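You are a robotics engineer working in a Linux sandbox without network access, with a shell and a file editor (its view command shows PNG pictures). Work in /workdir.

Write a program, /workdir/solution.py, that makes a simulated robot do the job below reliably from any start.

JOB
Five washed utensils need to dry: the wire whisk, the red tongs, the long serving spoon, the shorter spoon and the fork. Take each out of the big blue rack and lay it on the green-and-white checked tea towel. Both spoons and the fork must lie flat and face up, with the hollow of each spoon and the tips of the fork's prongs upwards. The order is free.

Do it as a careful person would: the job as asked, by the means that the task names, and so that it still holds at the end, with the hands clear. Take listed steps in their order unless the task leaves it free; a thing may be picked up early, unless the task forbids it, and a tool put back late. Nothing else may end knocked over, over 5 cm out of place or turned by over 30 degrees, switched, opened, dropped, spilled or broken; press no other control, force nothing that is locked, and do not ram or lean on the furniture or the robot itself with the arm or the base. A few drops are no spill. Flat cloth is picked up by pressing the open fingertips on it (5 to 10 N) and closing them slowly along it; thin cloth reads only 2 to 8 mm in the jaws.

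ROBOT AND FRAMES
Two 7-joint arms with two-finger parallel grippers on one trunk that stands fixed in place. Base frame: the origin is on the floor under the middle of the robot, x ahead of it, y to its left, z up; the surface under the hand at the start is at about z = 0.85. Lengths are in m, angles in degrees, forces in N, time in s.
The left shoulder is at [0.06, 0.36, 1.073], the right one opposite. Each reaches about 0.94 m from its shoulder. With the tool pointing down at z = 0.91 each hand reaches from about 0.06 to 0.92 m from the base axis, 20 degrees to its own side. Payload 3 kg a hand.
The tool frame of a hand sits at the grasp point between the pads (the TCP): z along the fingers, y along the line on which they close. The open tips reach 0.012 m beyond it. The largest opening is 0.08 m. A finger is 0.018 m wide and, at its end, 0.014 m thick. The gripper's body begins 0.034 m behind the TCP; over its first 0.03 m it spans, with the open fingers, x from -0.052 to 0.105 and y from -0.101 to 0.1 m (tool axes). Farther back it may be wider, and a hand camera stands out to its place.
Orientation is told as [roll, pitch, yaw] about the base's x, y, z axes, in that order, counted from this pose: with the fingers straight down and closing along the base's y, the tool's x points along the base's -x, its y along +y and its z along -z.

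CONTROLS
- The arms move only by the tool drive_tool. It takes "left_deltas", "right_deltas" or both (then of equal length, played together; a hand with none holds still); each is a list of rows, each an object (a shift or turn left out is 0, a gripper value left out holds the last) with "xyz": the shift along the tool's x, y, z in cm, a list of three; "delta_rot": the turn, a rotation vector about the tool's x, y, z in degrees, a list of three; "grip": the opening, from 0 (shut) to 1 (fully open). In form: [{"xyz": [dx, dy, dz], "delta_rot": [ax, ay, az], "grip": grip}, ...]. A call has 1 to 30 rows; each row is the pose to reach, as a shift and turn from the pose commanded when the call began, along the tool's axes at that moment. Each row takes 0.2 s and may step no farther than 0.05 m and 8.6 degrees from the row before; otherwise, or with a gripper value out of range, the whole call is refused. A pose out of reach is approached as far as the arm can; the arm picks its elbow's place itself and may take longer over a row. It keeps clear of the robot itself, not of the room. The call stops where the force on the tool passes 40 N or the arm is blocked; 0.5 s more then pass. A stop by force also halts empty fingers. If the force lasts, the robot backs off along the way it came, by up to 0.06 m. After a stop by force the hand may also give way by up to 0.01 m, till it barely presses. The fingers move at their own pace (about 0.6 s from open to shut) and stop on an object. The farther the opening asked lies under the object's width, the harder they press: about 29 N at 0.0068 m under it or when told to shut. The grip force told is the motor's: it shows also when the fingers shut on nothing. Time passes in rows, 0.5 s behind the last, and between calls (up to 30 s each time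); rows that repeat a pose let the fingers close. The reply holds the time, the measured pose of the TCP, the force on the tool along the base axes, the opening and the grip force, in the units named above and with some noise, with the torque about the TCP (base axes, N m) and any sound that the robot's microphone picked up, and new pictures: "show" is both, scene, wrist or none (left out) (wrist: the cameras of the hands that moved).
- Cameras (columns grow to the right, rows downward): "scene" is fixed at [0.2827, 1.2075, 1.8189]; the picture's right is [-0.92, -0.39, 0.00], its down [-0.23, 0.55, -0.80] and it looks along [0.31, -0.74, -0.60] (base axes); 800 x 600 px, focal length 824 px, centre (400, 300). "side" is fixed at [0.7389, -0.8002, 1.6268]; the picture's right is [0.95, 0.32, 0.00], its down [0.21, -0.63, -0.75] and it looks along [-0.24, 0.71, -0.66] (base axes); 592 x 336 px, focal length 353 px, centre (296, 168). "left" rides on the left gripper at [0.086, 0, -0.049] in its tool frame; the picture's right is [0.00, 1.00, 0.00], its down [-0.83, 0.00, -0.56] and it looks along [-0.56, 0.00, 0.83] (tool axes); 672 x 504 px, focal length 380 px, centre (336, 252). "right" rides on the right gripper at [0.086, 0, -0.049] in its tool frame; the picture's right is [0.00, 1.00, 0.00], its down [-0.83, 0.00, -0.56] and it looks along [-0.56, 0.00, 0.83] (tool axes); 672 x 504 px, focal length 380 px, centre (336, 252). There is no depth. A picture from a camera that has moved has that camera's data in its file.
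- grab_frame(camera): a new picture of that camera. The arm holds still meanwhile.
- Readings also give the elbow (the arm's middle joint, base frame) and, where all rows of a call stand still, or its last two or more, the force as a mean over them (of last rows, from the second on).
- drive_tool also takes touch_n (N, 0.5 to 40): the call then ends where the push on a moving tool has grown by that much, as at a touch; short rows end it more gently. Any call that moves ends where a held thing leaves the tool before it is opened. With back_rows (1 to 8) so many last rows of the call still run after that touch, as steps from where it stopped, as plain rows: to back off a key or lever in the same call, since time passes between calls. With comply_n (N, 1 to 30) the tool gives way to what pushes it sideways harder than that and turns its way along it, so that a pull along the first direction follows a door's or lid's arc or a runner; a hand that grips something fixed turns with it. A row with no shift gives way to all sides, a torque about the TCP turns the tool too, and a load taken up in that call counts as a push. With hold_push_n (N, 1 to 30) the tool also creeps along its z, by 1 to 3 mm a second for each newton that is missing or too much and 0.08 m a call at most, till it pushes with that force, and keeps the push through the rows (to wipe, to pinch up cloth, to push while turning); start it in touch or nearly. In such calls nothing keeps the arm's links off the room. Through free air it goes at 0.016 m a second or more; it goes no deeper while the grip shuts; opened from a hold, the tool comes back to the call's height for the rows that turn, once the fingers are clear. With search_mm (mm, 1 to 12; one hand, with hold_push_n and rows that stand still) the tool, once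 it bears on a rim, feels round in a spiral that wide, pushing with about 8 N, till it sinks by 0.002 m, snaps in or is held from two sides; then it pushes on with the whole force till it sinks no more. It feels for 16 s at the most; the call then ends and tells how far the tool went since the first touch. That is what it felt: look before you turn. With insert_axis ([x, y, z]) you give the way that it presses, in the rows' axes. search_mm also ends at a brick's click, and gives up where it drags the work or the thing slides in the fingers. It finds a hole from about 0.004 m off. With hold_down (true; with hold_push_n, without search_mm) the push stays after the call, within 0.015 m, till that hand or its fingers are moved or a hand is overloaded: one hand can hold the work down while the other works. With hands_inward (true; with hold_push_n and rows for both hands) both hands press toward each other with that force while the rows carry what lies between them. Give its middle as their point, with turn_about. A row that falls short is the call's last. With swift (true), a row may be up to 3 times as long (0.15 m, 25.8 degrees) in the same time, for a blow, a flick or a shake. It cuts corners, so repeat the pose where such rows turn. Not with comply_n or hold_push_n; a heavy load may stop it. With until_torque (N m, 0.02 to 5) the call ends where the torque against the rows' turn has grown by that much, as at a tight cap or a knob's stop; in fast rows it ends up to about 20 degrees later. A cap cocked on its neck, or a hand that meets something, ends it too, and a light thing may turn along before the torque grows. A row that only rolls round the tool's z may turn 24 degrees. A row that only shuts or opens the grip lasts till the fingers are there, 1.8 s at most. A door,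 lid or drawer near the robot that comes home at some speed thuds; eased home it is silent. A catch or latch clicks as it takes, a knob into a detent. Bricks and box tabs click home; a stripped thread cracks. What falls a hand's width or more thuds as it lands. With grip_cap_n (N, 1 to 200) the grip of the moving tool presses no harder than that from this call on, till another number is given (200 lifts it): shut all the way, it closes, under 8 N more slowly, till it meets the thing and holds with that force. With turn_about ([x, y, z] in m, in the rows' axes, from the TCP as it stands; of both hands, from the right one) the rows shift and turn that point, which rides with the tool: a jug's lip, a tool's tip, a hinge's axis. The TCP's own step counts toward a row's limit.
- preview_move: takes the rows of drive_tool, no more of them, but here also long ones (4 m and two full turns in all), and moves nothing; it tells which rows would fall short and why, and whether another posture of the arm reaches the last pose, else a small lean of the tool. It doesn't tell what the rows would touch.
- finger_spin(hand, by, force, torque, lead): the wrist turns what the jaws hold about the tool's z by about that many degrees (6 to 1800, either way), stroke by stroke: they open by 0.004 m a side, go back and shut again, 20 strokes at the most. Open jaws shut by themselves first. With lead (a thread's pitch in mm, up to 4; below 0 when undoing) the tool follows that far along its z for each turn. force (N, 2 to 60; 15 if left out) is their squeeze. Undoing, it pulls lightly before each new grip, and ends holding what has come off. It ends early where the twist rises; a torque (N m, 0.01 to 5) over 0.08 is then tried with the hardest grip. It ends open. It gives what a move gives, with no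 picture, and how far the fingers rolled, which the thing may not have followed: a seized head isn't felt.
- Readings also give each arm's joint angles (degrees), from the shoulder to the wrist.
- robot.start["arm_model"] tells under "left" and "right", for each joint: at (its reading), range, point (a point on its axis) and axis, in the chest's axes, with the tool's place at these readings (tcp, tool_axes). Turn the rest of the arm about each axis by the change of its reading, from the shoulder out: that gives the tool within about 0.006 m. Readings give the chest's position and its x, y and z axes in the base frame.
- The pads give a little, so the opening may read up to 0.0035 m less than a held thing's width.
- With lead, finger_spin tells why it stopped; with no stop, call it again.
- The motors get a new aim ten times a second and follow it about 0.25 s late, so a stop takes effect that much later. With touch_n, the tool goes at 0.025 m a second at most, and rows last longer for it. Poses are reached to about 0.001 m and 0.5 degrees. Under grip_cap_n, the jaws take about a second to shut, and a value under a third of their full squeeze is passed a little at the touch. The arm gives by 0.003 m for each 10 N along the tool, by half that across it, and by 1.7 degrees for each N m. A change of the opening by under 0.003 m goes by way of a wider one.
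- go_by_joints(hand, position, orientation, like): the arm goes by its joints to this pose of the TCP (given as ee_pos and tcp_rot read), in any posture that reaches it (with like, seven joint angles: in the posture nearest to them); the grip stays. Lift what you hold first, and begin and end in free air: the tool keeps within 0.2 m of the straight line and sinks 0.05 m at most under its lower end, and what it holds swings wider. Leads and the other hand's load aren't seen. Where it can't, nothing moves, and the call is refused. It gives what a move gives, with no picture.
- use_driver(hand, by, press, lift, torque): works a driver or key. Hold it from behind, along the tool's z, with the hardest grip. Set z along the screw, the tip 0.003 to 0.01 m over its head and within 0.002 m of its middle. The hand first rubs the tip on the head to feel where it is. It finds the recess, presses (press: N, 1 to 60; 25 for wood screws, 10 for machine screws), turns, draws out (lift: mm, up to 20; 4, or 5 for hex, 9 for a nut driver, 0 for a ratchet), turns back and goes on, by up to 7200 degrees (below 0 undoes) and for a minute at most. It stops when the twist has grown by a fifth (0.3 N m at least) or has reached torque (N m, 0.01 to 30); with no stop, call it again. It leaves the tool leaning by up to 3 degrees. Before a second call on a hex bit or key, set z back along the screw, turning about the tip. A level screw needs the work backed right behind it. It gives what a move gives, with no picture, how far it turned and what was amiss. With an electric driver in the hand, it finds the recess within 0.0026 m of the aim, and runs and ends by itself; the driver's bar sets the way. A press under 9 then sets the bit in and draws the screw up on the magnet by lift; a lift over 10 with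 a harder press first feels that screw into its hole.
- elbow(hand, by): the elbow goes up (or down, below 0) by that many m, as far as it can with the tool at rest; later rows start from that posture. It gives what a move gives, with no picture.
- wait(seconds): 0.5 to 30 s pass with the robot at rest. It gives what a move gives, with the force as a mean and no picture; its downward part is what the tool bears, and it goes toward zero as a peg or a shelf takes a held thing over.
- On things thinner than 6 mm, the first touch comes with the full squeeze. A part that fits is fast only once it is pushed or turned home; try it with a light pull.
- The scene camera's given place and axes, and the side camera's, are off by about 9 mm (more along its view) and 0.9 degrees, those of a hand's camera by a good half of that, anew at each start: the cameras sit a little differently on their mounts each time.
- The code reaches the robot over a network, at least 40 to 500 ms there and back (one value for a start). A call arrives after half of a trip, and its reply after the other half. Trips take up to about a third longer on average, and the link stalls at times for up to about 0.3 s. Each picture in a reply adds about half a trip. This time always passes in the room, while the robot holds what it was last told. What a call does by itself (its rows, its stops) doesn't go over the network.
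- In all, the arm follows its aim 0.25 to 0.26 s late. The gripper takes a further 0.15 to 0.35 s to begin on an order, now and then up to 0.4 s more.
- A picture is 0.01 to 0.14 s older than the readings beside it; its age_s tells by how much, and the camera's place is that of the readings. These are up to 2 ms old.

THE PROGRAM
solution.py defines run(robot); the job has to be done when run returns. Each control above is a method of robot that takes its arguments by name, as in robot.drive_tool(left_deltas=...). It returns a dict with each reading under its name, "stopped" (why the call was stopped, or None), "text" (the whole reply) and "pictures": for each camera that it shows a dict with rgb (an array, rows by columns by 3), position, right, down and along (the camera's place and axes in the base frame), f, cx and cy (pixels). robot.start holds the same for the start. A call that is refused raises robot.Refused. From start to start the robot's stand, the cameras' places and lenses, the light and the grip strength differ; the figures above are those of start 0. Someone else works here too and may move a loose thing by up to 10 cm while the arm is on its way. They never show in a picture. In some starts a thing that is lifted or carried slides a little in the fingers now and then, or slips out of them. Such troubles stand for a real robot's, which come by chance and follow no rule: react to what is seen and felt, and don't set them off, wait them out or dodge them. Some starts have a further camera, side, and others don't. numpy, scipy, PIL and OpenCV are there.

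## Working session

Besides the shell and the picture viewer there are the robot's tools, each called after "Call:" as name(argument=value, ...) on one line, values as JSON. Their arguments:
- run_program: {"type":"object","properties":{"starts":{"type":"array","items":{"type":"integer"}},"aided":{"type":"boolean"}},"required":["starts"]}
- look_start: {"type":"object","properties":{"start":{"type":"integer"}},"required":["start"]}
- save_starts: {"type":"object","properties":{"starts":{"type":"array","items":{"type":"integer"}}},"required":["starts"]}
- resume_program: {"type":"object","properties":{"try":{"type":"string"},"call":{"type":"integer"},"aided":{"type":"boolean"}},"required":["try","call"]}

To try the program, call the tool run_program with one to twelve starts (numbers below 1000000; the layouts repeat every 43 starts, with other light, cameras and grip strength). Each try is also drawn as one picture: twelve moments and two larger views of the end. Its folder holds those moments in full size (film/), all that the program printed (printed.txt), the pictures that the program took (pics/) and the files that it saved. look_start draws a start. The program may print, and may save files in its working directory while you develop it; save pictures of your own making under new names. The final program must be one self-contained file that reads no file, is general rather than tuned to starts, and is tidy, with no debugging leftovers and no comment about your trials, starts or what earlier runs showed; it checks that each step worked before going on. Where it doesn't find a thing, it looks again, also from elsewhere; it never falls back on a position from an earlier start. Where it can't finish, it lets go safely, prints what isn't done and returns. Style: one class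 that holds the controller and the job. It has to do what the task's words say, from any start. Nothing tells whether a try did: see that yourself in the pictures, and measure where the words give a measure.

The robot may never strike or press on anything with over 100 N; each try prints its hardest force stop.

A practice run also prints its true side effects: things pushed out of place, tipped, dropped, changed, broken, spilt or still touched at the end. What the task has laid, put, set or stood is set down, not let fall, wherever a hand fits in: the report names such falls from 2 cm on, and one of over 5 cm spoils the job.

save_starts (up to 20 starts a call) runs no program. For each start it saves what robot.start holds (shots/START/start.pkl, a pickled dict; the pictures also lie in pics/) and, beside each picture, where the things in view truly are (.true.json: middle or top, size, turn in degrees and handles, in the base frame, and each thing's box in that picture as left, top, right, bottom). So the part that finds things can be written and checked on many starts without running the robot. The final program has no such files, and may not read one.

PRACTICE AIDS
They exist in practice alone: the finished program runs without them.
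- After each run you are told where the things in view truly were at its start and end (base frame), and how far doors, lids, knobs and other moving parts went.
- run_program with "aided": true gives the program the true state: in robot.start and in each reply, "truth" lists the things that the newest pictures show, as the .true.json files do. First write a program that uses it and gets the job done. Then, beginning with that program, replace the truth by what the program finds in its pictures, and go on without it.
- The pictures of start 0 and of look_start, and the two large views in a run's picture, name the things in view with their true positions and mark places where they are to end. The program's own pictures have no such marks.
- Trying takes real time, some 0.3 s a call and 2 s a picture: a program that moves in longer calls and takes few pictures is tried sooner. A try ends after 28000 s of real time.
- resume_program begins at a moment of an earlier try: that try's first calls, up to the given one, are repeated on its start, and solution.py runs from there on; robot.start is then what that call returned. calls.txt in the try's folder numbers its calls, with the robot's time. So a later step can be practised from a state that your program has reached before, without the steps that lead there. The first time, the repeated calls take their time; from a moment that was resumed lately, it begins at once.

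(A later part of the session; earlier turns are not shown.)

```bash
cd /workdir; sed -n 430,850p dev/main.py
```

```text
    for band in (5, 4, 3, 2.5, 2, 2, 1.5, 1.5, 1.5, 1.5, 1.5, 1.5):
        steps = np.vstack([np.zeros(6), random.normal(size=(160, 6)) * spread])
        poses = pose + np.hstack([steps[:, :3] @ axes, steps[:, 3:]])
        marks = np.hstack([agreement(view, image, shape, poses, band) for view, image in zip(views, images)])
        scores = np.nan_to_num(marks) @ weight / (np.isfinite(marks) @ weight + 5)
        best = np.argsort(-scores)[:10]
        pose = poses[best[:4]].mean(axis=0)
        spread = 0.55 * spread + 0.45 * steps[best].std(axis=0)
    return poses[best[0]], scores[best[0]]


def best_fit(views, name, rough, ground):
    """Of all the ways in which the utensil could lie near a rough pose, the one that the views show, and its agreement."""
    rests = resting_poses(name, rough, ground)
    fits = [refine(views, name, rest, (0.009, 0.003, 0.003, 2, 2, 10)) for rest in rests]
    fits += [refine(views, name, start, (0.009, 0.003, 0.006, 2, 4, 10)) for rest in rests[:2] for start in propped(name, rest)]
    return max(fits, key=lambda fit: fit[1] + 0.04 * (tilt(fit[0]) < MAX_TILT))  # flat and face up is likeliest


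def stencils(name, cell):
    """The utensil from above, as weights for the likeness and for the edges of an image."""
    shape = sections(name)
    outside = np.abs(np.arange(-22, 23) * cell - shape[:, 1:2]) - shape[:, 3:4]
    zones = np.array([outside < 0, (outside > 0.001) & (outside < 0.007), np.abs(outside) < 0.0015], np.float32)
    body, surround, rim = zones / np.maximum(zones.sum(axis=2, keepdims=True), 1)
    rows = np.abs(np.arange(-75, 76)[:, None] * cell - shape[:, 0]) / cell
    share = np.maximum(1 - rows, 0) / len(shape)
    return np.float32(share @ ((body - surround) * shape[:, 5:])), np.float32(share @ rim)


def peaks(view, name, region):
    """The places in a rectangle where one view looks most like the utensil, as rough poses, the best first."""
    cell, centre = 0.002, region[0]
    body, rim = stencils(name, cell)
    image = features(dict(view, colour=cv2.GaussianBlur(view["colour"], (0, 0), 0.6)), name)
    found = []
    for yaw in range(0, 180, 3):
        grid = plane(centre + [0, 0, 0.01], yaw, np.max(region[2]) * 1.1 + np.array([0.13, 0.044]), cell)
        flat = sample(view, image, grid)
        inside = np.isfinite(flat[..., 3]) & (within(region, grid) > 0)
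        step = np.nan_to_num(np.linalg.norm(np.gradient(flat[..., :3], axis=1), axis=2))
        alike = np.where(inside, unbroken(flat[..., 3], (17, 1)), np.float32(0.3))
        for turn, way in ((0, 1), (180, -1)):
            score = (cv2.matchTemplate(alike, body[::way].copy(), cv2.TM_CCORR)
                     + 0.5 * cv2.matchTemplate(inside * step / (step + 0.15), rim[::way].copy(), cv2.TM_CCORR))
            for _ in range(3):
                row, column = np.unravel_index(np.argmax(score), score.shape)
                found.append((score[row, column], [*grid[row + 75, column + 22, :2], centre[2], yaw + turn, 0, 0]))
                score[max(row - 50, 0):row + 50, max(column - 8, 0):column + 8] = -1
    return [np.array(pose) for _, pose in sorted(found, reverse=True)]


def distinct(name, poses, count=None):
    """The first so many of these poses that are not about the same as an earlier one."""
    chosen = []
    for pose in poses:
        if len(chosen) != count and not any(abs(wrap(pose[3] - other[3])) < 20 and distance_to(name, other, pose[:3]) < 0.015
                                            for other in chosen):
            chosen.append(pose)
    return chosen


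def cheapest(costs, clash):
    """One option from each list of costs, with the least sum; clash(i, j) adds a cost to each pair of options."""
    choices, totals = np.zeros((1, 0), int), np.zeros(1)
    for later, cost in enumerate(costs):
        sums = totals[:, None] + cost + sum(clash(earlier, later)[choices[:, earlier]] for earlier in range(later))
        kept = np.argsort(sums, axis=None)[:20000]
        choices, totals = np.column_stack([choices[kept // len(cost)], kept % len(cost)]), sums.flat[kept]
    return choices[0]


def search(views, names, region, spread, known, rack):
    """Name, pose and agreement of those of these utensils that the views show in a rectangle, away from known places."""
    cleared = [dict(view, colour=view["colour"].copy()) for view in views]
    for view, item in itertools.product(cleared, known):
        hide(view, skin(*item))
    options = []
    for name in names:
        guesses = distinct(name, [pose for view in cleared for pose in distinct(name, peaks(view, name, region), 7)])
        fits = [refine(views, name, pose, spread) for rough in guesses for pose in resting_poses(name, rough, region[0][2])]
        options.append([(pose, score - doubt(name, pose, rack)) for pose, score in fits
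                        if not any(is_same(name, pose, *item) for item in known)] + [(None, SEEN)])

    def clash(first, second):
        return np.array([[a is not None and b is not None and is_same(names[first], a, names[second], b)
                          for b, _ in options[second]] for a, _ in options[first]], float)

    choice = cheapest([np.array([-score for _, score in fits]) for fits in options], clash)
    return [(name, *fits[index]) for name, fits, index in zip(names, options, choice) if fits[index][0] is not None]


# ---- Room for the hand ----
def clearance(position, angles, opening, obstacles):
    """The least distance to these points from the hand's body and, given an opening, from its jaws."""
    local = (obstacles - position) @ rotation(angles)
    boxes = [[(-0.03, -0.101, -0.2), (0.03, 0.101, -0.034)], [(-0.052, -0.101, -0.2), (0.105, 0.101, -0.045)]]
    if opening is not None:
        boxes.append([(-0.009, -opening / 2 - 0.016, -0.034), (0.009, opening / 2 + 0.016, FINGERTIP)])
    return min(np.maximum(low - local, local - high).max(axis=1).min() for low, high in np.array(boxes))


def tip_depth(pitch):
    """From the TCP down to the lowest edge of the fingertips."""
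    return FINGERTIP * np.cos(np.radians(pitch)) + 0.009 * np.sin(np.radians(abs(pitch)))


def grip_place(name, pose):
    return (GRIP_AT_FACE_DOWN if is_face_down(name, pose) else GRIP_AT)[name]


def hand_pose(pose, along, facing, pitch=LEAN):
    """The tool pose that grips a lying utensil so far from its middle; the camera is over its head if facing > 0."""
    position = pose[:3] + along * heading(pose[3]) + [0, 0, tip_depth(pitch) + 0.001]
    return position, np.array([pose[3] + 90 + 90 * facing, pitch, 0.0])


def reachable(position, angles):
    return stretch("right", position, angles) < WRIST_REACH


def strain(position, angles):
    """A cost for poses for which the right arm has to fold up tightly or to swing its elbow aside."""
    twist = wrap(angles[0] - azimuth("right", position - 0.207 * rotation(angles)[:, 2]) - WRIST_MIDDLE)
    return 2 * max(0.2 - stretch("right", position, angles), 0) + 0.002 * max(abs(twist) - 160, 0)


def finger_pose(edge, yaw, pitch):
    """The tool pose that has the lower edge of the shut fingertips at this point."""
    angles = np.array([yaw, pitch, 0.0])
    return edge - rotation(angles) @ [0.009, 0, FINGERTIP], angles


def release_opening(name):
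    return 2 * half_width(name, GRIP_AT[name]) + 0.012


class DryingJob:
    """Moves the arms, looks, and takes the utensils over one by one."""

    def __init__(self, robot):
        self.robot = robot
        self.state = robot.start
        self.aim = {hand: self.pose(hand) for hand in REST}  # the pose that each hand was last told
        self.stopped = None  # why the robot stopped the last move, if it did
        self.twisted = dict.fromkeys(REST, False)  # whether an arm's posture has kept it from a pose
        self.mount = np.zeros(6)
        self.rack = self.towel = self.surface = None
        self.spots = {}  # for each utensil, the places on the towel where it could be laid
        self.poses = {}  # where each utensil was last seen
        self.false_leads = []  # (name, pose) where a closer look showed nothing
        self.misses = []  # where the fingers went down in vain
        self.put_back = set()  # those that were taken back into the rack to make room
        self.lifted = set()  # those that have been in the hand
        self.laid = set()  # those that were set down on the towel when they last left the hand
        self.origin = None  # the tool pose at which the held utensil was gripped, or can else be put down

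    # ---- Moving ----
    def pose(self, hand="right"):
        position = np.array(self.state[hand + "_ee_pos"])
        roll, pitch, yaw = self.state[hand + "_tcp_rot"]
        wound = azimuth(hand, position) - MIRROR[hand] * self.state[hand + "_joint angles"][-1]  # the yaw, roughly
        return position, np.array([wrap(yaw, wound - 180), pitch, roll])

    def opening(self, hand="right"):
        return self.state[hand + "_gripper_width"]

    def holds(self, name, hand="right"):
        return HELD_WIDTH[name][0] < self.opening(hand) < HELD_WIDTH[name][1]

    def settle(self):
        """Lets the arms come to rest, and goes on from where they are."""
        self.state = self.robot.wait(seconds=0.5)
        self.aim = {hand: self.pose(hand) for hand in REST}

    def move(self, position, angles=None, opening=None, step=0.045, hand="right", **options):
        """Drives the tool straight to a pose; tells whether it got there without a stop."""
        start, start_angles = self.aim[hand]
        position = np.asarray(position, float)
        angles = np.array(start_angles if angles is None else angles, float)
        turn = wrap(angles[0] - start_angles[0])
        angles[0] = start_angles[0] + turn if abs(turn) < 10 else wrist_yaw(hand, position, angles[0])
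        count = int(max(np.linalg.norm(position - start) / step, np.abs(angles - start_angles).sum() / 8.4)) + 1
        for shares in np.array_split(np.arange(1, count + 1) / count, (count - 1) // 30 + 1):
            origin, axes = self.aim[hand][0], rotation(self.aim[hand][1])
            path = [(start + share * (position - start), start_angles + share * (angles - start_angles)) for share in shares]
            rows = [{"xyz": (100 * (point - origin) @ axes).tolist(),
                     "delta_rot": Rotation.from_matrix(axes.T @ rotation(turned)).as_rotvec(degrees=True).tolist()}
                    for point, turned in path]
            if opening is not None:
                rows[0]["grip"] = min(opening / MAX_OPENING, 1.0)
            self.state = self.robot.drive_tool(**{hand + "_deltas": rows}, **options)
            self.aim[hand] = path[-1]
            self.stopped = self.state["stopped"]
            if self.stopped or self.miss(hand, *path[-1]) > 0.012:
                self.settle()
                if self.stopped or self.miss(hand, *path[-1]) > 0.008:
                    self.twisted[hand] |= not self.stopped and self.is_at_limit(hand)
                    return False
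        return True

    def is_at_limit(self, hand):
        """Whether a joint of the shoulder or the wrist is at its end; for the elbow, no other posture would help."""
        ends = np.transpose(self.robot.start["arm_model"][hand]["range"])
        at_end = np.abs(ends - self.state[hand + "_joint angles"]).min(axis=0) < 3
        return at_end.any() and not at_end[ELBOW]

    def miss(self, hand, position, angles):
        """How far the tool is from a pose, with ten degrees counted like 17 mm."""
        here, turned = self.pose(hand)
        return np.linalg.norm(here - position) + 0.1 * Rotation.from_matrix(rotation(turned).T @ rotation(angles)).magnitude()

    def move_to_height(self, height, hand="right", **options):
        return self.move([*self.aim[hand][0][:2], height], hand=hand, **options)

    def rise(self, hand="right"):
        """Lifts the hand above the rack's rim; a lost load stops the arm once, so it tries twice."""
        top = in_reach(hand, [*self.aim[hand][0][:2], TRAVEL_Z], self.aim[hand][1])
        return any(self.aim[hand][0][2] > TRAVEL_Z - 0.01 or self.move(top, step=0.03, hand=hand) for _ in range(2))

    def relax(self, position, angles, hand):
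        """Takes the hand to high above a point by the arm's joints, into a posture far from their limits."""
        position = in_reach(hand, [*position[:2], max(position[2], CARRY_Z + 0.05)], angles)
        self.robot.elbow(hand=hand, by=0.4)
        self.move_to_height(position[2], hand)
        out = azimuth(hand, position)
        posture = [MIRROR[hand] * out, -20, 0, 120, 0, 80, MIRROR[hand] * (out - wrist_yaw(hand, position, angles[0]))]
        with contextlib.suppress(self.robot.Refused):
            self.robot.go_by_joints(hand=hand, position=position.tolist(), like=[float(angle) for angle in posture],
                                    orientation=[float(wrap(angle)) for angle in angles[::-1]])
        self.twisted[hand] = False
        self.settle()

    def travel(self, position, angles, opening=None, hand="right"):
        """Goes to a pose, or to above it if it is lower than the way over the rack's rim."""
        above = in_reach(hand, [*position[:2], max(position[2], TRAVEL_Z)], angles)
        if not self.rise(hand) and self.stopped:
            return False
        arrived = not self.twisted[hand] and self.move(above, angles, opening, hand=hand)
        if not arrived and (self.twisted[hand] or not self.stopped):
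            self.relax(above, angles, hand)
            arrived = self.move(above, angles, opening, hand=hand)
        return arrived

    def set_fingers(self, opening, hand="right"):
        for _ in range(2):
            self.state = self.robot.drive_tool(**{hand + "_deltas": [{"grip": min(opening / MAX_OPENING, 1.0)}] * 2})
            if not self.state["stopped"]:
                return
            self.settle()

    def feel_down(self, lowest, force, hand="right"):
        """Lowers the tool slowly till it touches something; tells whether it did."""
        return not self.move_to_height(lowest, hand, step=0.001, touch_n=force)

    def release(self, opening, hand="right"):
        """Opens the fingers little by little and draws them up and away."""
        for width in np.arange(opening, self.opening(hand) + 0.003, -0.012)[::-1]:
            self.set_fingers(width, hand)
        self.move_to_height(self.aim[hand][0][2] + 0.025, hand, step=0.008)
        self.rise(hand)

    def is_laden(self, hand):
        return self.state[hand + "_grip_force"] > 3 and self.opening(hand) > EMPTY

    def lower(self, height, hand):
        """Lowers the held thing till it lies, pressing a sagging end level; tells whether it has touched down."""
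        for force in (2.5, 5, 9):
            touched = self.feel_down(height - 0.01, force, hand)
            if not touched or self.aim[hand][0][2] < height + 0.008:
                break
        self.move_to_height(self.aim[hand][0][2] + 0.001, hand)
        return touched

    def let_go(self, name=None):
        """Puts down whatever a hand still holds at a free place, and raises the hands."""
        for hand in REST:
            if self.is_laden(hand):
                position, angles = self.origin
                if self.opening(hand) < ON_EDGE:  # set down leaning, it comes to lie on a face
                    position, obstacles = position + [0, 0, 0.02], self.obstacles(name)
                    angles = max(((angles[0], 0, roll) for roll in (-30, 30)),
                                 key=lambda leaning: clearance(position, leaning, None, obstacles))
                    self.rise(hand)
                if self.aim[hand][0][2] > RACK_RIM_Z:
                    self.carry(position, angles, hand)
                    self.settle()
                self.move(position + [0, 0, 0.006], step=0.005, hand=hand, touch_n=3)
            if self.is_laden(hand):
                self.lower(position[2], hand)
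                self.release(self.opening(hand) + 0.02, hand)
            self.rise(hand)

    def park(self, hand):
        if np.linalg.norm(self.aim[hand][0] - REST[hand]) > 0.02:
            self.travel(REST[hand], (0, 0, 0), MAX_OPENING, hand)

    # ---- Looking ----
    def picture(self):
        """A new view from the right hand's camera, with the fingers blanked out."""
        self.settle()
        view = remount(make_view(self.robot.grab_frame(camera="right")["pictures"]["right"]), self.mount)
        position, angles = self.pose()
        slack = 0.002 if self.mount.any() else 0.012
        for side in (-1, 1):
            corners = [(x * (0.01 + slack), side * (self.opening() / 2 + y), z)
                       for x in (-1, 1) for z, outer in ((FINGERTIP + slack, 0.015), (-0.034, 0.032))
                       for y in (-slack, outer + slack)]
            hide(view, position + np.array(corners) @ rotation(angles).T)
        return view

    def viewpoint(self, target, offset, yaw):
        """The tool pose that views a point from this offset, or from as near to that as the hand can safely go."""
        eye = target + offset
        for _ in range(5):
            position, angles = viewing_pose(target, eye, yaw)
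            allowed = in_reach("right", position, angles)
            if self.rack is not None:  # tall things may stand behind the rack
                allowed[0] = min(allowed[0], self.rack[0][0] + RACK_HALF_SIZE - HAND_RADIUS)
            eye = eye + 0.7 * (allowed - position)
        return viewing_pose(target, eye, yaw)

    def look(self, target, offset, yaw):
        self.travel(*self.viewpoint(target, offset, yaw), MAX_OPENING)
        return self.picture()

    def locate(self, what, height, channel):
        """Roughly where the large green or blue thing is; if the first pictures don't show it, looks along the counter."""
        views = [make_view(picture) for picture in self.robot.start["pictures"].values()]
        ahead = np.array([0.5, 0.0, height])
        for aside in (0.0, -0.35, 0.3, -0.65, None):
            found = [box for view in views if (box := outline([view], plane(ahead, 0, (0.5, 0.9), 0.002), channel))]
            if found:
                return max(found, key=lambda box: box[2].prod())[0]
            if aside is None:
                raise RuntimeError(f"the {what} is nowhere to be seen")
            views = [self.look(ahead + [0, aside, 0], np.array([-0.1, 0, 0.42]), 0.0)]

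    def map_towel(self, centre):
        """Looks at the towel from several sides, for the camera's mount and the towel's outline and folds."""
        out = azimuth("right", centre)
        stations = ((0, -0.04, 0.0, 0.0), (0, -0.14, 0.07, 0.04), (0, -0.14, -0.08, -0.04),
                    (70, -0.03, -0.08, 0.0), (140, -0.10, 0.06, 0.04), (140, 0.02, -0.04, -0.04))
        views = [self.look(centre + aim * heading(out + 90),
                           ahead * heading(out) + (aside - aim) * heading(out + 90) + [0, 0, 0.37], out + turn)
                 for turn, ahead, aside, aim in stations]
        if not self.mount.any():
            self.mount = fit_mount(views, centre)
            views = [remount(view, self.mount) for view in views]
        self.towel = outline(views, plane(centre, 0, (0.33, 0.33), 0.002), GREEN)
        if self.towel is None:
            raise RuntimeError("the towel's outline can't be made out")
        self.surface = relief(views, *self.towel[:2], self.towel[2] + [0.052, 0.028])
        middle, yaw, half_size = outline(views, cv2.resize(self.surface, None, fx=2, fy=2), GREEN) or self.towel
        self.towel = np.array([*middle[:2], CLOTH_Z]), yaw, half_size
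        self.spots = {}

    def view_rack(self, centre, turn=0.0):
        """Views into the rack from above and at a slant; they also give the rack's outline."""
        floor = np.array([*centre[:2], RACK_FLOOR_Z])
        views = [self.look(floor, [0, 0, 0.34] - 0.19 * heading(turn), turn),
                 self.look(floor, np.array([0, 0, 0.48]), 90 + turn)][::-1]
        rack = outline(views, plane(np.array([*centre[:2], RACK_RIM_Z]), 0, (0.36, 0.36), 0.002), BLUE)
        if rack is not None and np.abs(rack[2] - RACK_HALF_SIZE).max() < 0.012:
            self.rack = rack[0], rack[1], np.full(2, RACK_HALF_SIZE)
        return views

    def view_towel(self, turn=0.0):
        """Views of the towel and the counter round it, from above and at a slant."""
        centre, yaw, _ = self.towel
        return [self.look(centre, np.array([0, 0, 0.46]), yaw + 180 - turn),
                self.look(centre, [0, 0, 0.32] - 0.2 * heading(yaw + 90 - turn), yaw + 90 - turn)]

    def find_rack(self, centre):
        """Outlines the rack, and finds the utensils in it."""
        for turn in (0.0, 90.0, -90.0):
            views = self.view_rack(centre, turn)
            if self.rack is not None:
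                self.confirm(self.search_rack(views), SURE)
                return
            rough = outline(views, plane(centre, 0, (0.45, 0.45), 0.002), BLUE)
            centre = centre if rough is None else rough[0]
        raise RuntimeError("the rack's outline can't be made out")

    def missing(self):
        return [name for name in SHAPES if name not in self.poses]

    def search_in(self, views, region, spread):
        return search(views, self.missing(), region, spread, [*self.poses.items(), *self.false_leads], self.rack)

    def search_rack(self, views):
        floor = np.array([*self.rack[0][:2], RACK_FLOOR_Z]), self.rack[1], self.rack[2] - RACK_WALL
        return self.search_in(views, floor, (0.008, 0.002, 0.001, 2, 0.5, 0))

    def search_counter(self, views):
        return self.search_in(views, (*self.towel[:2], self.towel[2] + 0.08), (0.008, 0.003, 0.004, 2, 2, 5))

    def confirm(self, leads, least=SEEN):
        """Follows leads, the best first, with a closer look at those that are doubtful or may have turned over."""
        for name, pose, score in sorted(leads, key=lambda lead: -lead[2]):
            if score >= least and name not in self.poses and not any(is_same(name, pose, *item) for item in self.others(name)):
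                self.poses[name] = pose
                if score < SURE or name in self.lifted or tilt(pose) > MAX_TILT:
                    self.inspect(name)
                if name not in self.poses:
                    self.false_leads.append((name, pose))

    def survey(self):
        """Finds the utensils whose place isn't known, in the rack or on the counter; if need be, looks from elsewhere."""
        if self.missing():
            self.poses = {name: pose for name, pose in self.poses.items() if within(self.rack, pose[:3]) < 0}
            self.false_leads = []
        for turn in (0.0, 90.0):
            if self.missing():
                in_rack = self.search_rack(self.view_rack(self.rack[0], turn))
                self.confirm(in_rack, SURE)
            if self.missing():
                self.confirm([*self.search_counter(self.view_towel(turn)), *(lead for lead in in_rack if lead[2] < SURE)])

    def still_there(self, name, close_view):
        """Tells whether the view shows the utensil where it was, and notes its exact place; else forgets it."""
```

```bash
cd /workdir; sed -n 850,1262p dev/main.py
```

```text
        """Tells whether the view shows the utensil where it was, and notes its exact place; else forgets it."""
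        before, view = self.poses.pop(name), halved(close_view)
        (pose, score), (_, shifted) = (refine([view], name, before, (along, 0.002, 0.001, 1, 1, 2)) for along in (0.003, 0.025))
        if (score > max(CONFIRMED, shifted - 0.1) and abs((pose - before)[:3] @ heading(before[3] + 90)) < 0.006
                and abs(pose[3] - before[3]) < 4):
            self.poses[name] = np.where([1, 1, 0, 1, 0, 0], pose, before)
        return name in self.poses

    def glance(self, name):
        """Looks from above whether a utensil lies where it should; forgets its place if it isn't there."""
        before = self.poses.pop(name)
        view = self.look(before[:3], np.array([0, 0, 0.33]), self.towel[1] + 180)
        pose, score = refine([view], name, before, (0.005, 0.005, 0, 2, 0, 0))
        if score > SEEN:
            self.poses[name] = pose

    def side_looks(self, target, yaw):
        """Offset and yaw for the two best slanted looks at a thing that lies along `yaw`: within reach, past no wall."""
        out, options = azimuth("right", target), []
        for turn in (90, -90, 50, -50, 130, -130):
            offset = [0, 0, 0.21] - 0.18 * heading(yaw + turn)
            look = offset, out + np.clip(wrap(yaw + turn - out, -135), -105, 190)
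            position, angles = self.viewpoint(target, *look)
            short = np.linalg.norm(position + rotation(angles) @ CAMERA_ON_TOOL - target - offset)
            at_rim = target + offset * (RACK_RIM_Z - target[2]) / offset[2]
            hidden = within(self.rack, at_rim) * within(self.rack, target) < 0
            options.append((short + 0.12 * hidden + 0.0015 * abs(abs(turn) - 90), turn, look))
        pairs = [pair for pair in itertools.combinations(options, 2) if abs(pair[0][1] - pair[1][1]) > 60]
        return [look for _, _, look in min(pairs, key=lambda pair: pair[0][0] + pair[1][0])]

    def inspect(self, name):
        """Looks from above and from two sides how a utensil lies; forgets its place if it isn't there."""
        before = self.poses.pop(name)
        head = spine(name, before)[-20]
        views = [self.look(before[:3], np.array([0, 0, 0.33]), self.towel[1] + 180)]
        views += [hide_walls(self.look(head, *look), self.rack, head) for look in self.side_looks(head, before[3])]
        pose, score = best_fit(views, name, before, self.ground(before))
        if score - doubt(name, pose, self.rack) > CONFIRMED:
            self.poses[name] = pose

    def lies_well(self, name):
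        """Whether the utensil is seen on the towel, flat and face up if it has to be."""
        return (name in self.poses and np.mean(within(self.towel, spine(name, self.poses[name])) > 0) > 0.8
                and (name not in FACE_UP or tilt(self.poses[name]) < MAX_TILT))

    def is_done(self, name):
        return name in self.laid and self.lies_well(name)

    # ---- Choosing ----
    def ground(self, pose):
        return RACK_FLOOR_Z if within(self.rack, pose[:3]) > 0 else CLOTH_Z

    def others(self, name):
        return [(other, pose) for other, pose in self.poses.items() if other != name]

    def obstacles(self, name, without=()):
        return np.vstack([walls(self.rack)] + [skin(*other) for other in self.others(name) if other[0] not in without])

    def misses_near(self, position):
        return sum(np.linalg.norm(position - miss) < 0.008 for miss in self.misses)

    def cover(self, name, pose, with_hand=False):
        """What the utensil, or it and the hand letting it go, takes up of the towel's grid: low down, and higher up."""
        low = distance_to(name, pose, self.surface)
        along, aside = ((self.surface - pose[:3]) @ heading(pose[3] + turn) for turn in (0, 90))
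        if with_hand:
            ahead, aside = (along - GRIP_AT[name]) * (heading(pose[3]) @ heading(self.towel[1])), np.abs(aside)
            low = np.minimum(low, np.maximum(np.abs(ahead) - 0.01, aside - release_opening(name) / 2 - 0.014))
            high = np.maximum(np.abs(ahead + 0.025) - 0.035, aside - 0.101)
        else:
            strand = np.array(SHAPES[name][0]) / 1000
            high = np.where(np.interp(along, strand[:, 0], strand[:, 2] + strand[:, 4]) > 0.036, low, 1.0)
        return np.float32(np.clip(1 - np.array([low, high]) / 0.007, 0, 1))

    def find_spots(self, name):
        """For each lane across the towel and either way round, the best pose for the utensil and its cost."""
        middle, yaw, half_size = self.towel
        lengthwise, sideways = np.gradient(self.surface[..., 2], 0.004)
        inside = within(self.towel, self.surface)
        unevenness = np.minimum(sideways ** 2 + 0.05 * lengthwise ** 2, 0.4) + 5 * (self.surface[..., 2] - COUNTER_Z)
        unevenness = np.where(inside > 0.008, unevenness, 0)
        unevenness = np.mean([cv2.dilate(unevenness, np.ones((1, cells))) for cells in (1, 5, 9)], axis=0)  # folds shift
        burden = NEEDS_LEVEL[name] * unevenness + np.clip(0.3 - 30 * inside, 0, 0.6)
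        rack, spots = walls(self.rack), []
        for lane, facing in itertools.product(np.arange(0.012 - half_size[1], half_size[1] - 0.012, 0.004), (1, -1)):
            options = []
            for shift in (0.0, -0.015, 0.015, -0.03, 0.03):
                pose = np.array([*middle + lane * heading(yaw + 90) + shift * heading(yaw), yaw + 90 - 90 * facing, 0, 0])
                grip = hand_pose(pose, GRIP_AT[name], facing)
                if reachable(*grip) and clearance(*grip, MAX_OPENING, rack) > 0.005:
                    cover = self.cover(name, pose)[0]
                    ends = 0.3 + ((self.surface - pose[:3]) @ heading(yaw) / sections(name)[:, 0].max()) ** 2
                    weight = ends * cover / np.maximum(cover.sum(axis=1, keepdims=True), 1)
                    options.append((np.average(burden, weights=weight) + 0.1 * abs(shift), facing, pose))
            spots += sorted(options, key=lambda option: option[0])[:1]
        if not spots:
            raise RuntimeError("the towel is out of reach")
        return spots

    def choose_spot(self, name, facing=None):
        """The pose for this utensil that leaves the best places for the others, and the way round to hold it."""
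        names = [name] + [other for other in SHAPES if other != name and not self.is_done(other)]
        for other in set(names) - set(self.spots):
            self.spots[other] = self.find_spots(other)
        bare, handled = ([np.array([self.cover(other, pose, with_hand).ravel() for _, _, pose in self.spots[other]])
                          for other in names] for with_hand in (False, True))
        taken = sum((self.cover(*other).ravel() for other in self.others(name)), np.zeros(bare[0].shape[1]))
        costs = [np.array([cost for cost, _, _ in self.spots[other]]) + 0.004 * covers @ taken
                 for other, covers in zip(names, handled)]
        if facing is not None:
            costs[0] += [way != facing for _, way, _ in self.spots[name]]
        index = cheapest(costs, lambda earlier, later: 0.004 * bare[earlier] @ handled[later].T)[0]
        return self.spots[name][index][1:]

    def choose_grasp(self, name, facing=1, without=()):
        """The grasp with the most room: (tool position, angles, opening, place along the utensil, facing), or None."""
        pose, obstacles, options = self.poses[name], self.obstacles(name, without), []
        ground, own, best = self.ground(pose), skin(name, pose), grip_place(name, pose)
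        slides, pitches = (((0.0, -0.008, 0.008), (0.0, LEAN)) if is_face_down(name, pose)  # flat tips hold it better
                           else ((0.0, -0.012, 0.012, -0.025, -0.04), (LEAN,)))
        for way, slide, pitch in itertools.product((1, -1), slides, pitches):
            handle = handle_at(name, pose, best + slide)
            base = handle[2] - 0.009 if handle[2] > ground + 0.022 else ground  # it may be propped on something
            position, angles = hand_pose(np.array([*handle[:2], base, *pose[3:]]), 0.0, way, pitch)
            if not reachable(position, angles) or clearance(position, angles, None, own) < 0:
                continue
            for aside, play in itertools.product(np.arange(-0.028, 0.029, 0.004), (0.012, 0.008, 0.005)):
                opening = 2 * (half_width(name, best + slide) + abs(aside) + play)
                spot = position + aside * heading(pose[3] + 90)
                if opening <= MAX_OPENING and (room := clearance(spot, angles, opening, obstacles)) > 0.002:
                    cost = (0.03 * NEEDS_LEVEL[name] * (way != facing) + 0.7 * abs(slide) + 0.001 * pitch + abs(aside)
                            - play - 3 * min(room, 0.006) + strain(spot, angles) + 0.012 * self.misses_near(spot))
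                    options.append((cost, (spot, angles, opening, best + slide, way)))
        return min(options, key=lambda option: option[0])[1] if options else None

    def freedom(self, name, pose):
        """How far the place to grip a utensil in this pose is from the rack's walls and from other utensils."""
        along = grip_place(name, pose)
        grip = handle_at(name, pose, along)
        gaps = [distance_to(*other, grip) - half_width(name, along) for other in self.others(name)]
        return min(abs(within(self.rack, grip)), 0.13) + 2 * min(gaps + [0.03])

    def shifts(self, name, along, yaw):
        """The ways that a utensil can be drawn back against `yaw` without running into anything, each with its gain."""
        start = pose = self.poses[name]

        def trouble(place):
            points = spine(name, place)
            beyond = np.sign(within(self.rack, start[:3])) * (within(self.rack, points) - RACK_WALL / 2) < 0
            astray = np.maximum(within(self.rack, points), within(self.towel, points)) < -0.07
            return np.mean(beyond | astray) + sum(overlap(name, place, *other, 0.008) for other in self.others(name))

        for way in np.arange(0.01, 0.11, 0.01):
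            pose = shoved(name, pose, along, -0.01 * heading(yaw))
            if trouble(pose) > trouble(start) + 0.1:
                return
            yield way, self.freedom(name, pose) - self.freedom(name, start)

    def finger_posts(self, name, along, yaw):
        """The ways to set the shut fingers behind a section of the utensil, or to press on it, each with its cost."""
        pose = self.poses[name]
        handle, width, skew = handle_at(name, pose, along), half_width(name, along), abs(heading(yaw) @ heading(pose[3]))
        low = max(handle[2] - 0.007, self.ground(pose) + 0.002)
        for gap in (0.008, 0.004, 0.001):
            edge = [*(handle + (width * (1 + skew ** 2) + gap + 0.02 * skew) * heading(yaw))[:2], low]
            yield np.array(edge), False, 0.03 * (low > handle[2] - 0.005) - 2 * gap
        if name in FACE_UP:
            for offset in (0.0, 0.003 - width):
                yield handle + offset * heading(yaw), True, 0.06 - 2 * min(width, 0.015) + 0.5 * abs(offset)

    def choose_nudge(self, name):
        """How the shut fingers can best draw a utensil into the open: (position, angles, way, pressing), or None."""
        pose, obstacles, options = self.poses[name], self.obstacles(name), []
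        own, ends = skin(name, pose), sections(name)[:, 0]
        for yaw, along in itertools.product([*self.rack[1] + SIDES, pose[3] + 90, pose[3] - 90],
                                            np.arange(ends.min() + 0.025, ends.max() - 0.015, 0.012)):
            if abs(heading(yaw) @ heading(pose[3])) > 0.7:
                continue
            shifts = list(self.shifts(name, along, yaw))
            for (edge, pressing, cost), pitch in itertools.product(self.finger_posts(name, along, yaw), (0, -12, -24, -33)):
                position, angles = finger_pose(edge, yaw, pitch)
                if not reachable(position, angles) or clearance(position, angles, None, own) < 0.001:
                    continue
                cost += (0.15 * abs(along - GRIP_AT[name]) - 0.0002 * pitch + 0.3 * strain(position, angles)
                         + 0.012 * self.misses_near(position))
                for way, gain in [(0.0, 0.0), *shifts[:3 if pressing else None]]:
                    if clearance(position - way * heading(yaw), angles, 0.0, obstacles) < 0.001:
                        break
                    if gain > 0.008:
                        options.append((cost - gain + 0.1 * way, (position, angles, way + 0.005, pressing)))
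        return min(options, key=lambda option: option[0])[1] if options else None

    def choose_blocker(self, name):
        """The utensil to take out of this one's way, or None: the nearest, unless another alone makes enough room."""
        grip = handle_at(name, self.poses[name], grip_place(name, self.poses[name]))
        options = [(self.choose_grasp(name, without=[other]) is None, gap, other) for other, pose in self.others(name)
                   if (gap := distance_to(other, pose, grip)) < 0.11 and other not in self.put_back and self.choose_grasp(other)]
        return min(options)[2] if options else None

    # ---- The job ----
    def nudge(self, name, position, angles, way, pressing):
        """Sets the shut fingers behind a utensil that has no room round it, or on it, and draws it into the open."""
        del self.poses[name]
        self.misses.append(position)
        if not (self.travel(position, angles, 0.0) and self.move_to_height(position[2] + 0.09)):
            return
        self.settle()
        touched = (not self.move(position + [0, 0, 0.006], angles, step=0.003, touch_n=2.5)
                   or self.feel_down(position[2] - 0.012 * pressing, 2.5))
        if self.aim["right"][0][2] > position[2] + 0.008:
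            return
        if touched and not pressing:
            self.move_to_height(self.aim["right"][0][2] + 0.002)
        self.move(self.aim["right"][0] - way * heading(angles[0]), step=0.004,
                  **({"hold_push_n": 3} if pressing else {"touch_n": 5}))
        self.settle()

    def pick(self, name, facing):
        """Grips the utensil and lifts it; gives the place along it and the way round that it is held."""
        position, angles, _, _, facing = self.choose_grasp(name, facing)
        if not (self.travel(position, angles, MAX_OPENING) and self.move(position + [0, 0, 0.07], angles, step=0.02)
                and self.still_there(name, self.picture())):
            return None
        grasp = self.choose_grasp(name, facing)
        if grasp is None or grasp[4] != facing:
            return None
        position, angles, opening, along, _ = grasp
        self.misses.append(position)
        if not (self.move(position + [0, 0, 0.06], angles, opening, step=0.003)
                and self.move(position + [0, 0, 0.005], angles, step=0.005, touch_n=4)):
            return None
        if self.feel_down(position[2] - 0.006, 2.5):
            play = 0.0006 if is_face_down(name, self.poses[name]) else 0.0015 if within(self.rack, position) > 0 else 0.003
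            self.move_to_height(self.aim["right"][0][2] + play)
        self.origin = self.aim["right"]
        self.laid.discard(name)
        self.set_fingers(0.0)
        if self.opening() > EMPTY:
            self.lifted.add(name)
        if not self.holds(name):
            return None
        self.misses.pop()
        lifted = self.move_to_height(position[2] + 0.02, step=0.005) and self.rise()
        return (along, facing) if lifted and self.holds(name) else None

    def carry(self, position, angles, hand="right"):
        """Takes what the hand holds to above a point, high over the rack's rim."""
        here, turned = self.aim[hand]
        if not self.move(in_reach(hand, [*here[:2], CARRY_Z], turned), hand=hand) and self.stopped:
            return False
        return self.travel([*position[:2], CARRY_Z], angles, hand=hand)

    def turn_over(self, name, along, facing):
        """Passes the face-down utensil to the left hand, which takes it from its other side, so far from its middle."""
        lying, (gripped, gripped_angles) = np.array([*self.poses[name][:5], 180.0]), self.origin
        giving, across = np.array([LEAN, 0.0, 90.0]), heading(gripped_angles[0] + 90)
        turn = rotation(giving) @ rotation(gripped_angles).T
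        grip = handle_at(name, lying, along) - gripped
        position = MEETING + turn @ (grip - grip @ across * across)
        axes = turn @ frame(lying) @ rotation(hand_pose(np.zeros(6), 0.0, facing)[1])
        taking = Rotation.from_matrix(axes @ TOOL_DOWN).as_euler("ZYX", degrees=True)
        if not (self.carry(MEETING - [0, 0.1, 0], (LEAN, 0, 0)) and self.travel(MEETING, giving) and self.holds(name)
                and self.travel(position - 0.15 * axes[:, 2], taking, 0.0, "left")):
            return False
        self.settle()
        self.move(MEETING, giving)
        # The shut fingers first push it back into line, as its heavy end may have sagged.
        self.move(position - tip_depth(LEAN) * axes[:, 2], taking, step=0.005, hand="left", touch_n=7)
        self.move(position - 0.025 * axes[:, 2], taking, hand="left")
        self.set_fingers(0.04, "left")
        if self.holds(name) and self.move(position, taking, step=0.004, hand="left", touch_n=4):
            self.set_fingers(0.0, "left")
        giver, taker = ("right", "left") if self.holds(name, "left") else ("left", "right")
        self.set_fingers(0.04, giver)
        self.move(self.aim[giver][0] - 0.08 * rotation(self.aim[giver][1])[:, 2], step=0.015, hand=giver)
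        self.park(giver)
        self.travel(MEETING + 0.25 * (SHOULDER[taker] - MEETING) * [1, 1, 0], (0, 0, 0), hand=taker)
        return self.holds(name, "left")

    def set_down(self, name, along, facing, hand):
        """Carries the held utensil to its place on the towel and lets it go there; tells whether that worked."""
        _, pose = self.choose_spot(name, facing)
        position, angles = hand_pose(pose, along, facing)
        if hand == "left":
            self.origin = position, angles
        if not (self.travel(position, angles, hand=hand) and self.holds(name, hand)
                and self.move(position + [0, 0, 0.07], angles, step=0.03, hand=hand) and self.holds(name, hand)):
            return False
        self.settle()
        self.move(position + [0, 0, 0.006], angles, step=0.005, hand=hand, touch_n=3)
        if not (self.lower(position[2], hand) and self.holds(name, hand)):
            return False
        self.release(release_opening(name), hand)
        self.poses[name] = pose
        return True

    def take_over(self, name, along, facing):
        """Takes the utensil in the right hand to its place on the towel; tells whether that worked."""
        if is_face_down(name, self.poses[name]):
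            along = GRIP_AT[name] if abs(GRIP_AT[name] - along) > HANDS_APART else along + HANDS_APART
            return self.turn_over(name, along, facing) and self.set_down(name, along, facing, "left")
        way = [self.rack[0], self.towel[0]] if within(self.rack, self.origin[0]) > 0 else [self.towel[0]]
        return (all(self.carry(point, (self.towel[1] + 180, LEAN, 0)) and self.holds(name) for point in way)
                and self.set_down(name, along, facing, "right"))

    def transfer(self, name, facing):
        """Moves one utensil to the towel and looks at the result."""
        hold = self.pick(name, facing)
        done = hold and self.take_over(name, *hold)
        self.let_go(name)
        self.park("left")
        if done:
            self.laid.add(name)
            self.glance(name)
        else:
            self.poses.pop(name, None)

    def make_room(self, name):
        """Takes a utensil that is in another's way back to the freest place in the rack."""
        def room(pose):
            return min([distance_to(other, place, spine(name, pose)).min() for other, place in self.others(name)] + [0.06])

        if hold := self.pick(name, 1):
            self.put_back.add(name)
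            places = [np.array([*self.rack[0] + aside * heading(yaw + 90), yaw, 0, 0])
                      for aside in (0, 0.05, -0.05, 0.1, -0.1) for yaw in self.rack[1] + SIDES]
            self.origin = hand_pose(max((place for place in places if reachable(*hand_pose(place, *hold))), key=room), *hold)
        self.let_go(name)
        self.poses.pop(name, None)

    def pat_flat(self, name):
        """Presses lightly on the handle of a laid spoon that has rocked onto the side of its bowl, and looks again."""
        if not self.is_done(name) or abs(self.poses[name][5]) < ROCKED_TILT:
            return
        handle, yaw = handle_at(name, self.poses[name], GRIP_AT[name] - 0.02), self.poses[name][3]
        position, angles = handle + [0, 0, tip_depth(LEAN)], (wrap(yaw, self.towel[1] + 90, 180), LEAN, 0)
        if self.travel(position, angles, 0.0) and self.move(position + [0, 0, 0.05], angles, step=0.02):
            self.settle()
            if self.move(position + [0, 0, 0.01], angles, step=0.004, touch_n=2):
                self.feel_down(position[2] - 0.012, 2)
            self.move_to_height(position[2] + 0.012, step=0.002)
        self.inspect(name)

    def advance(self, names):
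        """Moves the first of these utensils that can be gripped, else makes room round one; gives its name, if any."""
        for name in names:
            if self.choose_grasp(name):
                self.transfer(name, self.choose_spot(name)[0])
                return name
        for name in names:
            if self.lies_well(name):  # it has slipped onto the towel, where it can stay
                self.laid.add(name)
                continue
            blocker = self.choose_blocker(name)
            nudge = None if blocker and self.choose_grasp(name, without=SHAPES) else self.choose_nudge(name)
            if nudge:
                self.nudge(name, *nudge)
            elif blocker:
                self.make_room(blocker)
            if nudge or blocker:
                return name
        return None

    def next_step(self, tries):
        """Deals with one utensil, with those that have fallen on the counter first; gives its name, if there is one."""
        waiting = sorted((name for name in SHAPES if name in self.poses and not self.is_done(name) and tries[name] < MAX_TRIES),
                         key=lambda name: tries[name] // 3)
        fallen = [name for name in waiting if within(self.rack, self.poses[name][:3]) < 0]
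        return self.advance(fallen) or self.advance([name for name in waiting if name not in fallen])

    def review(self):
        """Looks whether the towel and what was laid on it still lie as they should."""
        middle, yaw, _ = self.towel
        view = self.look(middle, np.array([0, 0, 0.46]), yaw + 180)
        seen = outline([view], plane(middle, 0, (0.33, 0.33), 0.002), GREEN)
        if seen is not None and np.linalg.norm(seen[0] - middle) > 0.025:
            self.map_towel(seen[0])
        for name in filter(self.is_done, SHAPES):
            if name in FACE_UP:
                self.inspect(name)
                self.pat_flat(name)
            else:
                self.glance(name)
        self.poses = {name: self.poses[name] for name in filter(self.is_done, SHAPES)}

    def work(self):
        self.park("left")
        rack = self.locate("rack", RACK_RIM_Z, BLUE)
        self.map_towel(self.locate("towel", CLOTH_Z, GREEN))
        self.find_rack(rack)
        tries = dict.fromkeys(SHAPES, 0)
        for _ in range(4):
            self.survey()
            while name := self.next_step(tries):
                tries[name] += 1
                self.survey()
            self.review()
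            if all(map(self.is_done, SHAPES)):
                return

    def run(self):
        try:
            self.work()
        except Exception as trouble:  # whatever it is, the hands must still let go
            print("Stopped early:", trouble)
        self.let_go()
        self.park("right")
        left = [name for name in SHAPES if not self.is_done(name)]
        print("Not laid on the towel: " + ", ".join(left) if left else "All five utensils lie on the towel.")


def run(robot):
    DryingJob(robot).run()
```

```bash
cd /workdir; cat dev/cases2.py; cat dev/t29.py; cat dev/t31.py; ls /tmp/cases2 | wc -l; ls /tmp/cases2 | tr '\n' ' '; cat dev/harness.py
```

```text
# cache of recorded searches (one missing utensil each)
import sys,glob,os; sys.path.insert(0,'dev')
from cases import *
for d in sys.argv[1:]:
    if not os.path.exists(d+'/rec.pkl'): continue
    V,info=views(d); N=pickle.load(open(d+'/notes.pkl','rb')); out=[]; seen=set(); rack=info['rack']
    if rack is None: continue
    for call,kind,_,found in N:
        if kind!='search' or call<32: continue
        vs=[v for v in V if v['call']<call][-2:]; T=vs[-1]['truth']
        if any(n not in T for n in SHAPES): continue
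        in_rack=within(rack,vs[0]['position'])>0.03 and within(rack,vs[1]['position'])>0.03
        if in_rack: vs=vs[::-1]
        for name in SHAPES:
            t=T[name]; c=np.array(t['centre']); home=abs(wrap(t['yaw']+90))<3 and t['tilt']<3
            laid=[n for n in N if n[0]<call and n[1] in('glance','inspect') and name in n[3] and np.linalg.norm(n[3][name][:2]-c[:2])<0.02 and within(rack,c)<0 and t['tilt']<20]
            if home or laid: continue
            key=(name,*np.round(c[:2]/0.02).astype(int),in_rack,round(np.degrees(np.arctan2(*vs[0]['axes'][0][:2]))/60))
            if key in seen: continue
            seen.add(key); out.append(dict(run=d[5:],call=call,name=name,T=T,in_rack=in_rack,rack=rack,towel=info['towel'],views=[pack(v) for v in vs]))
    os.makedirs('/tmp/cases2',exist_ok=True); pickle.dump(out,open('/tmp/cases2/'+d[5:]+'.pkl','wb')); print(d[5:],len(out),end='; ')
# search benchmark
import sys,glob,time; sys.path.insert(0,'dev')
from cases import *
cv2.setNumThreads(1)
C=[c for f in sorted(glob.glob('/tmp/cases2/*.pkl')) for c in pickle.load(open(f,'rb'))]

for arg in sys.argv[1:]:
    vars(main).update(eval(arg)); main.SEEN=0.2; hit=[]; miss=[]; false=[]; t0=time.process_time()
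    for c in C:
        name,T,rack,towel=c['name'],c['T'],c['rack'],c['towel']; vs=[unpack(v) for v in c['views']]
        region,spread=((np.array([*rack[0][:2],RACK_FLOOR_Z]),rack[1],rack[2]-RACK_WALL),(0.008,0.002,0.001,2,0.5,0)) if c['in_rack'] else ((*towel[:2],towel[2]+0.08),(0.008,0.003,0.004,2,2,5))
        r=(main.search(vs,[name],region,spread,[(n,tpose(T,n)) for n in SHAPES if n!=name],rack)+[(name,np.zeros(6),0)])[0][1:]
        centre=np.array(T[name]['centre']); here=(within(rack,centre)>0)==c['in_rack']; ok=np.linalg.norm(r[0][:2]-centre[:2])<0.03
        (hit if ok else miss if here else false).append((round(float(r[1]),2),f"{c['run'][1:3]}_{c['run'][9:]}:{c['call']}{name[:2]}{'I' if c['in_rack'] else 'O'}t{T[name]['tilt']}"))
    f=lambda L:' '.join(f'{t}={s}' for s,t in L)
    print(arg,len(hit),'hit, quartiles',np.percentile([s for s,_ in hit],[10,25,50,75]).round(2),f(sorted(hit)[:8]),f'{time.process_time()-t0:.0f}s'); print('  missed',f(miss)); print('  ',len(false),'false',f(sorted(false)[::-1][:10]),flush=True)
import sys,glob; sys.path.insert(0,'dev')
from cases import *
ims=[]
for a in sys.argv[1:]:
    d,k,n=a.split(':'); c=[c for c in pickle.load(open(f'/tmp/cases2/{d}.pkl','rb')) if c['call']==int(k) and c['name'].startswith(n)][0]
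    name,T,rack,towel=c['name'],c['T'],c['rack'],c['towel']; vs=[unpack(v) for v in c['views']]
    region,spread=((np.array([*rack[0][:2],RACK_FLOOR_Z]),rack[1],rack[2]-RACK_WALL),(0.008,0.002,0.001,2,0.5,0)) if c['in_rack'] else ((*towel[:2],towel[2]+0.08),(0.008,0.003,0.004,2,2,5))
    G=guesses(vs[0],name,region,30); rank=[i for i,g in enumerate(G) if np.linalg.norm(g[:2]-T[name]['centre'][:2])<0.025 and abs(wrap(g[3]-T[name]['yaw']))<15]
    t=tpose(T,name); t[2]=region[0][2]
    print(a,T[name]['centre'],T[name]['tilt'],'rank',rank,[round(float(refine(vs,name,p,spread)[1]),2) for p in resting_poses(name,t,region[0][2])],'overlap',max(overlap(name,t,n,tpose(T,n)) for n in SHAPES if n!=name).round(2))
    im=vs[0]['rgb'][:,:,::-1].copy(); q=project(vs[0],np.array(T[name]['centre'])); cv2.circle(im,(int(q[0]),int(q[1])),14,(0,255,255),1); ims.append(cv2.resize(im,(560,420),interpolation=cv2.INTER_AREA))
while len(ims)%3: ims.append(ims[0]*0)
cv2.imwrite('dev/v.png',np.vstack([np.hstack(ims[i:i+3]) for i in range(0,len(ims),3)]))
33
014_start13.pkl 014_start16.pkl 014_start17.pkl 014_start3.pkl 015_start18.pkl 015_start19.pkl 017_start20.pkl 017_start21.pkl 017_start22.pkl 019_start27.pkl 019_start28.pkl 019_start29.pkl 019_start30.pkl 019_start31.pkl 019_start32.pkl 019_start33.pkl 019_start34.pkl 019_start35.pkl 022_start35.pkl 023_start18.pkl 023_start22.pkl 023_start3.pkl 023_start30.pkl 023_start35.pkl 023_start36.pkl 026_start11.pkl 026_start18.pkl 026_start22.pkl 026_start3.pkl 026_start35.pkl 026_start39.pkl 026_start40.pkl 026_start41.pkl 

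# ======== practice harness ========
import pickle as _pk, time as _time, traceback as _tb
np.set_printoptions(precision=4, suppress=True, linewidth=200)
_R = [None]; LIMIT = [1800]
def log(*a):
    with open('log.txt', 'a') as f: print(f'[{len(_R[0].calls) - 1 if _R[0] else 0}]', *a, file=f)
def _short(x):
    if isinstance(x, np.ndarray): return np.array2string(x.round(3) if x.shape != (6,) else np.append(x[:3].round(4), x[3:].round(1)), separator=',').replace(' ', '')
    if isinstance(x, dict): return '{' + ' '.join(f'{k}:{_short(v)}' for k, v in x.items()) + '}' if 'colour' not in x else 'view'
    if isinstance(x, (list, tuple)): return '(' + ' '.join(map(_short, x)) + ')'
    return f'{x:.4g}' if isinstance(x, float) else str(x)
class _Rec:
    def __init__(s, robot):
        s._r = robot; s.start = robot.start; s.Refused = robot.Refused; s.calls = [('start', {}, robot.start)]; s.truth = {}; s.notes = []
        s.see(robot.start)
    def see(s, out):
        for t in out.get('truth') or []:
            if t['name'] in SHAPES or 'towel' in t['name'] or 'rack' in t['name']:
                o = s.truth.get(t['name'])
                held = out.get('right_grip_force', 9) > 3 and out.get('right_gripper_width', 1) > 0.002 and out.get('right_ee_pos') and np.linalg.norm(np.subtract(out['right_ee_pos'], t['centre'])) < 0.08
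                if o and not (held and abs(o.get('tilt', 0) - t.get('tilt', 0)) < 4) and (np.abs(np.subtract(o['centre'], t['centre'])).max() > 0.004 or abs(wrap(o.get('yaw',0) - t.get('yaw',0))) > 3 or abs(o.get('tilt',0) - t.get('tilt',0)) > 4):
                    log('  TRUTH', t['name'], o['centre'], o.get('yaw',0), '->', t['centre'], t.get('yaw',0), 'tilt', t.get('tilt',0))
                s.truth[t['name']] = t
    def __getattr__(s, name):
        def call(**kw):
            try: out = getattr(s._r, name)(**kw)
            except s.Refused as e: log('  REFUSED', name, str(e)[:200]); raise
            s.calls.append((name, kw, out)); s.see(out)
            if out.get('clock', 0) > LIMIT[0]: raise KeyboardInterrupt('practice run too long')
            if out.get('stopped'): log('  STOP', out['stopped'].split(': ')[-1][:36], out['right_ee_pos'], out['right_ft_force'], out['right_gripper_width'])
            if name != 'elbow' and 'out of reach' in out.get('text', ''): log('  SHORT', out['text'].split('as far as the arm can: ')[1].split(chr(10))[0][:90].replace(' (1 is at the shoulder)', ''))
            return out
        return call
def _wrap(owner, name):
    fn = getattr(owner, name) if owner else globals()[name]
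    def inner(*a, **k):
        t = _time.process_time()
        try: out = fn(*a, **k)
        except Exception: log(_tb.format_exc()); raise
        extra = ''
        if owner: extra = f'z={a[0].pose()[0][2]:.4f} w={a[0].opening():.4f}'
        if name == 'map_towel': extra = _short(a[0].towel) + _short(a[0].mount * 1000)
        if name == 'search': res = out; out = {k: (p, v) for k, p, v in res}; extra = ' '.join(f'{k}:{v[1]:.2f}' for k, v in out.items()); _R[0].notes.append((len(_R[0].calls), name, {}, out)); log(name, extra, '|', _short({k: v[0] for k, v in out.items()})); return res
        if name == 'find_rack': extra = _short(a[0].rack)
        if name in ('inspect', 'glance'): extra = 'LOST' if a[1] not in a[0].poses else 'done' if a[0].is_done(a[1]) else 'waiting'
        log(name, _short([x for x in a if isinstance(x, (str, int, float))]), '->', _short(out), extra, f'{_time.process_time() - t:.1f}s')
        _R[0].notes.append((len(_R[0].calls), name, {k: v for k, v in vars(a[0]).items() if k in ('mount', 'rack', 'towel')} if owner else {}, dict(a[0].poses) if owner else {}))
        return out
    setattr(owner, name, inner) if owner else globals().__setitem__(name, inner)
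for _n in 'map_towel find_rack choose_spot pick set_down inspect glance turn_over nudge choose_nudge make_room relax work'.split():
    if hasattr(DryingJob, _n): _wrap(DryingJob, _n)
_wrap(None, 'search')
_refine = refine
def refine(views, name, pose, spread, *a, **k):
    out = _refine(views, name, pose, spread, *a, **k)
    import sys
    if sys._getframe(1).f_code.co_name in ('still_there', 'inspect', 'glance') or sys._getframe(2).f_code.co_name in ('still_there', 'inspect', 'glance'):
        t = _R[0].truth.get(name)
        log('  fit', name, _short(out), *(['true', t['centre'], t['yaw'], t['tilt']] if t else []))
    return out
_run = run
def run(robot):
    rec = _R[0] = _Rec(robot); t0 = _time.process_time()
    try: _run(rec)
    except Exception: log(_tb.format_exc()); raise
    finally:
        log('END', 'clock', [o['clock'] for _, _, o in rec.calls if 'clock' in o][-1], 'cpu', round(_time.process_time() - t0), {n: rec.truth[n]['tilt'] for n in SHAPES if n in rec.truth})
        for _, _, out in rec.calls:
            for p in (out.get('pictures') or {}).values():
                p['jpg'] = cv2.imencode('.jpg', p['rgb'], [cv2.IMWRITE_JPEG_QUALITY, 98, cv2.IMWRITE_JPEG_SAMPLING_FACTOR, cv2.IMWRITE_JPEG_SAMPLING_FACTOR_444])[1]; del p['rgb']
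        _pk.dump(rec.calls, open('rec.pkl', 'wb')); _pk.dump(rec.notes, open('notes.pkl', 'wb'))
```

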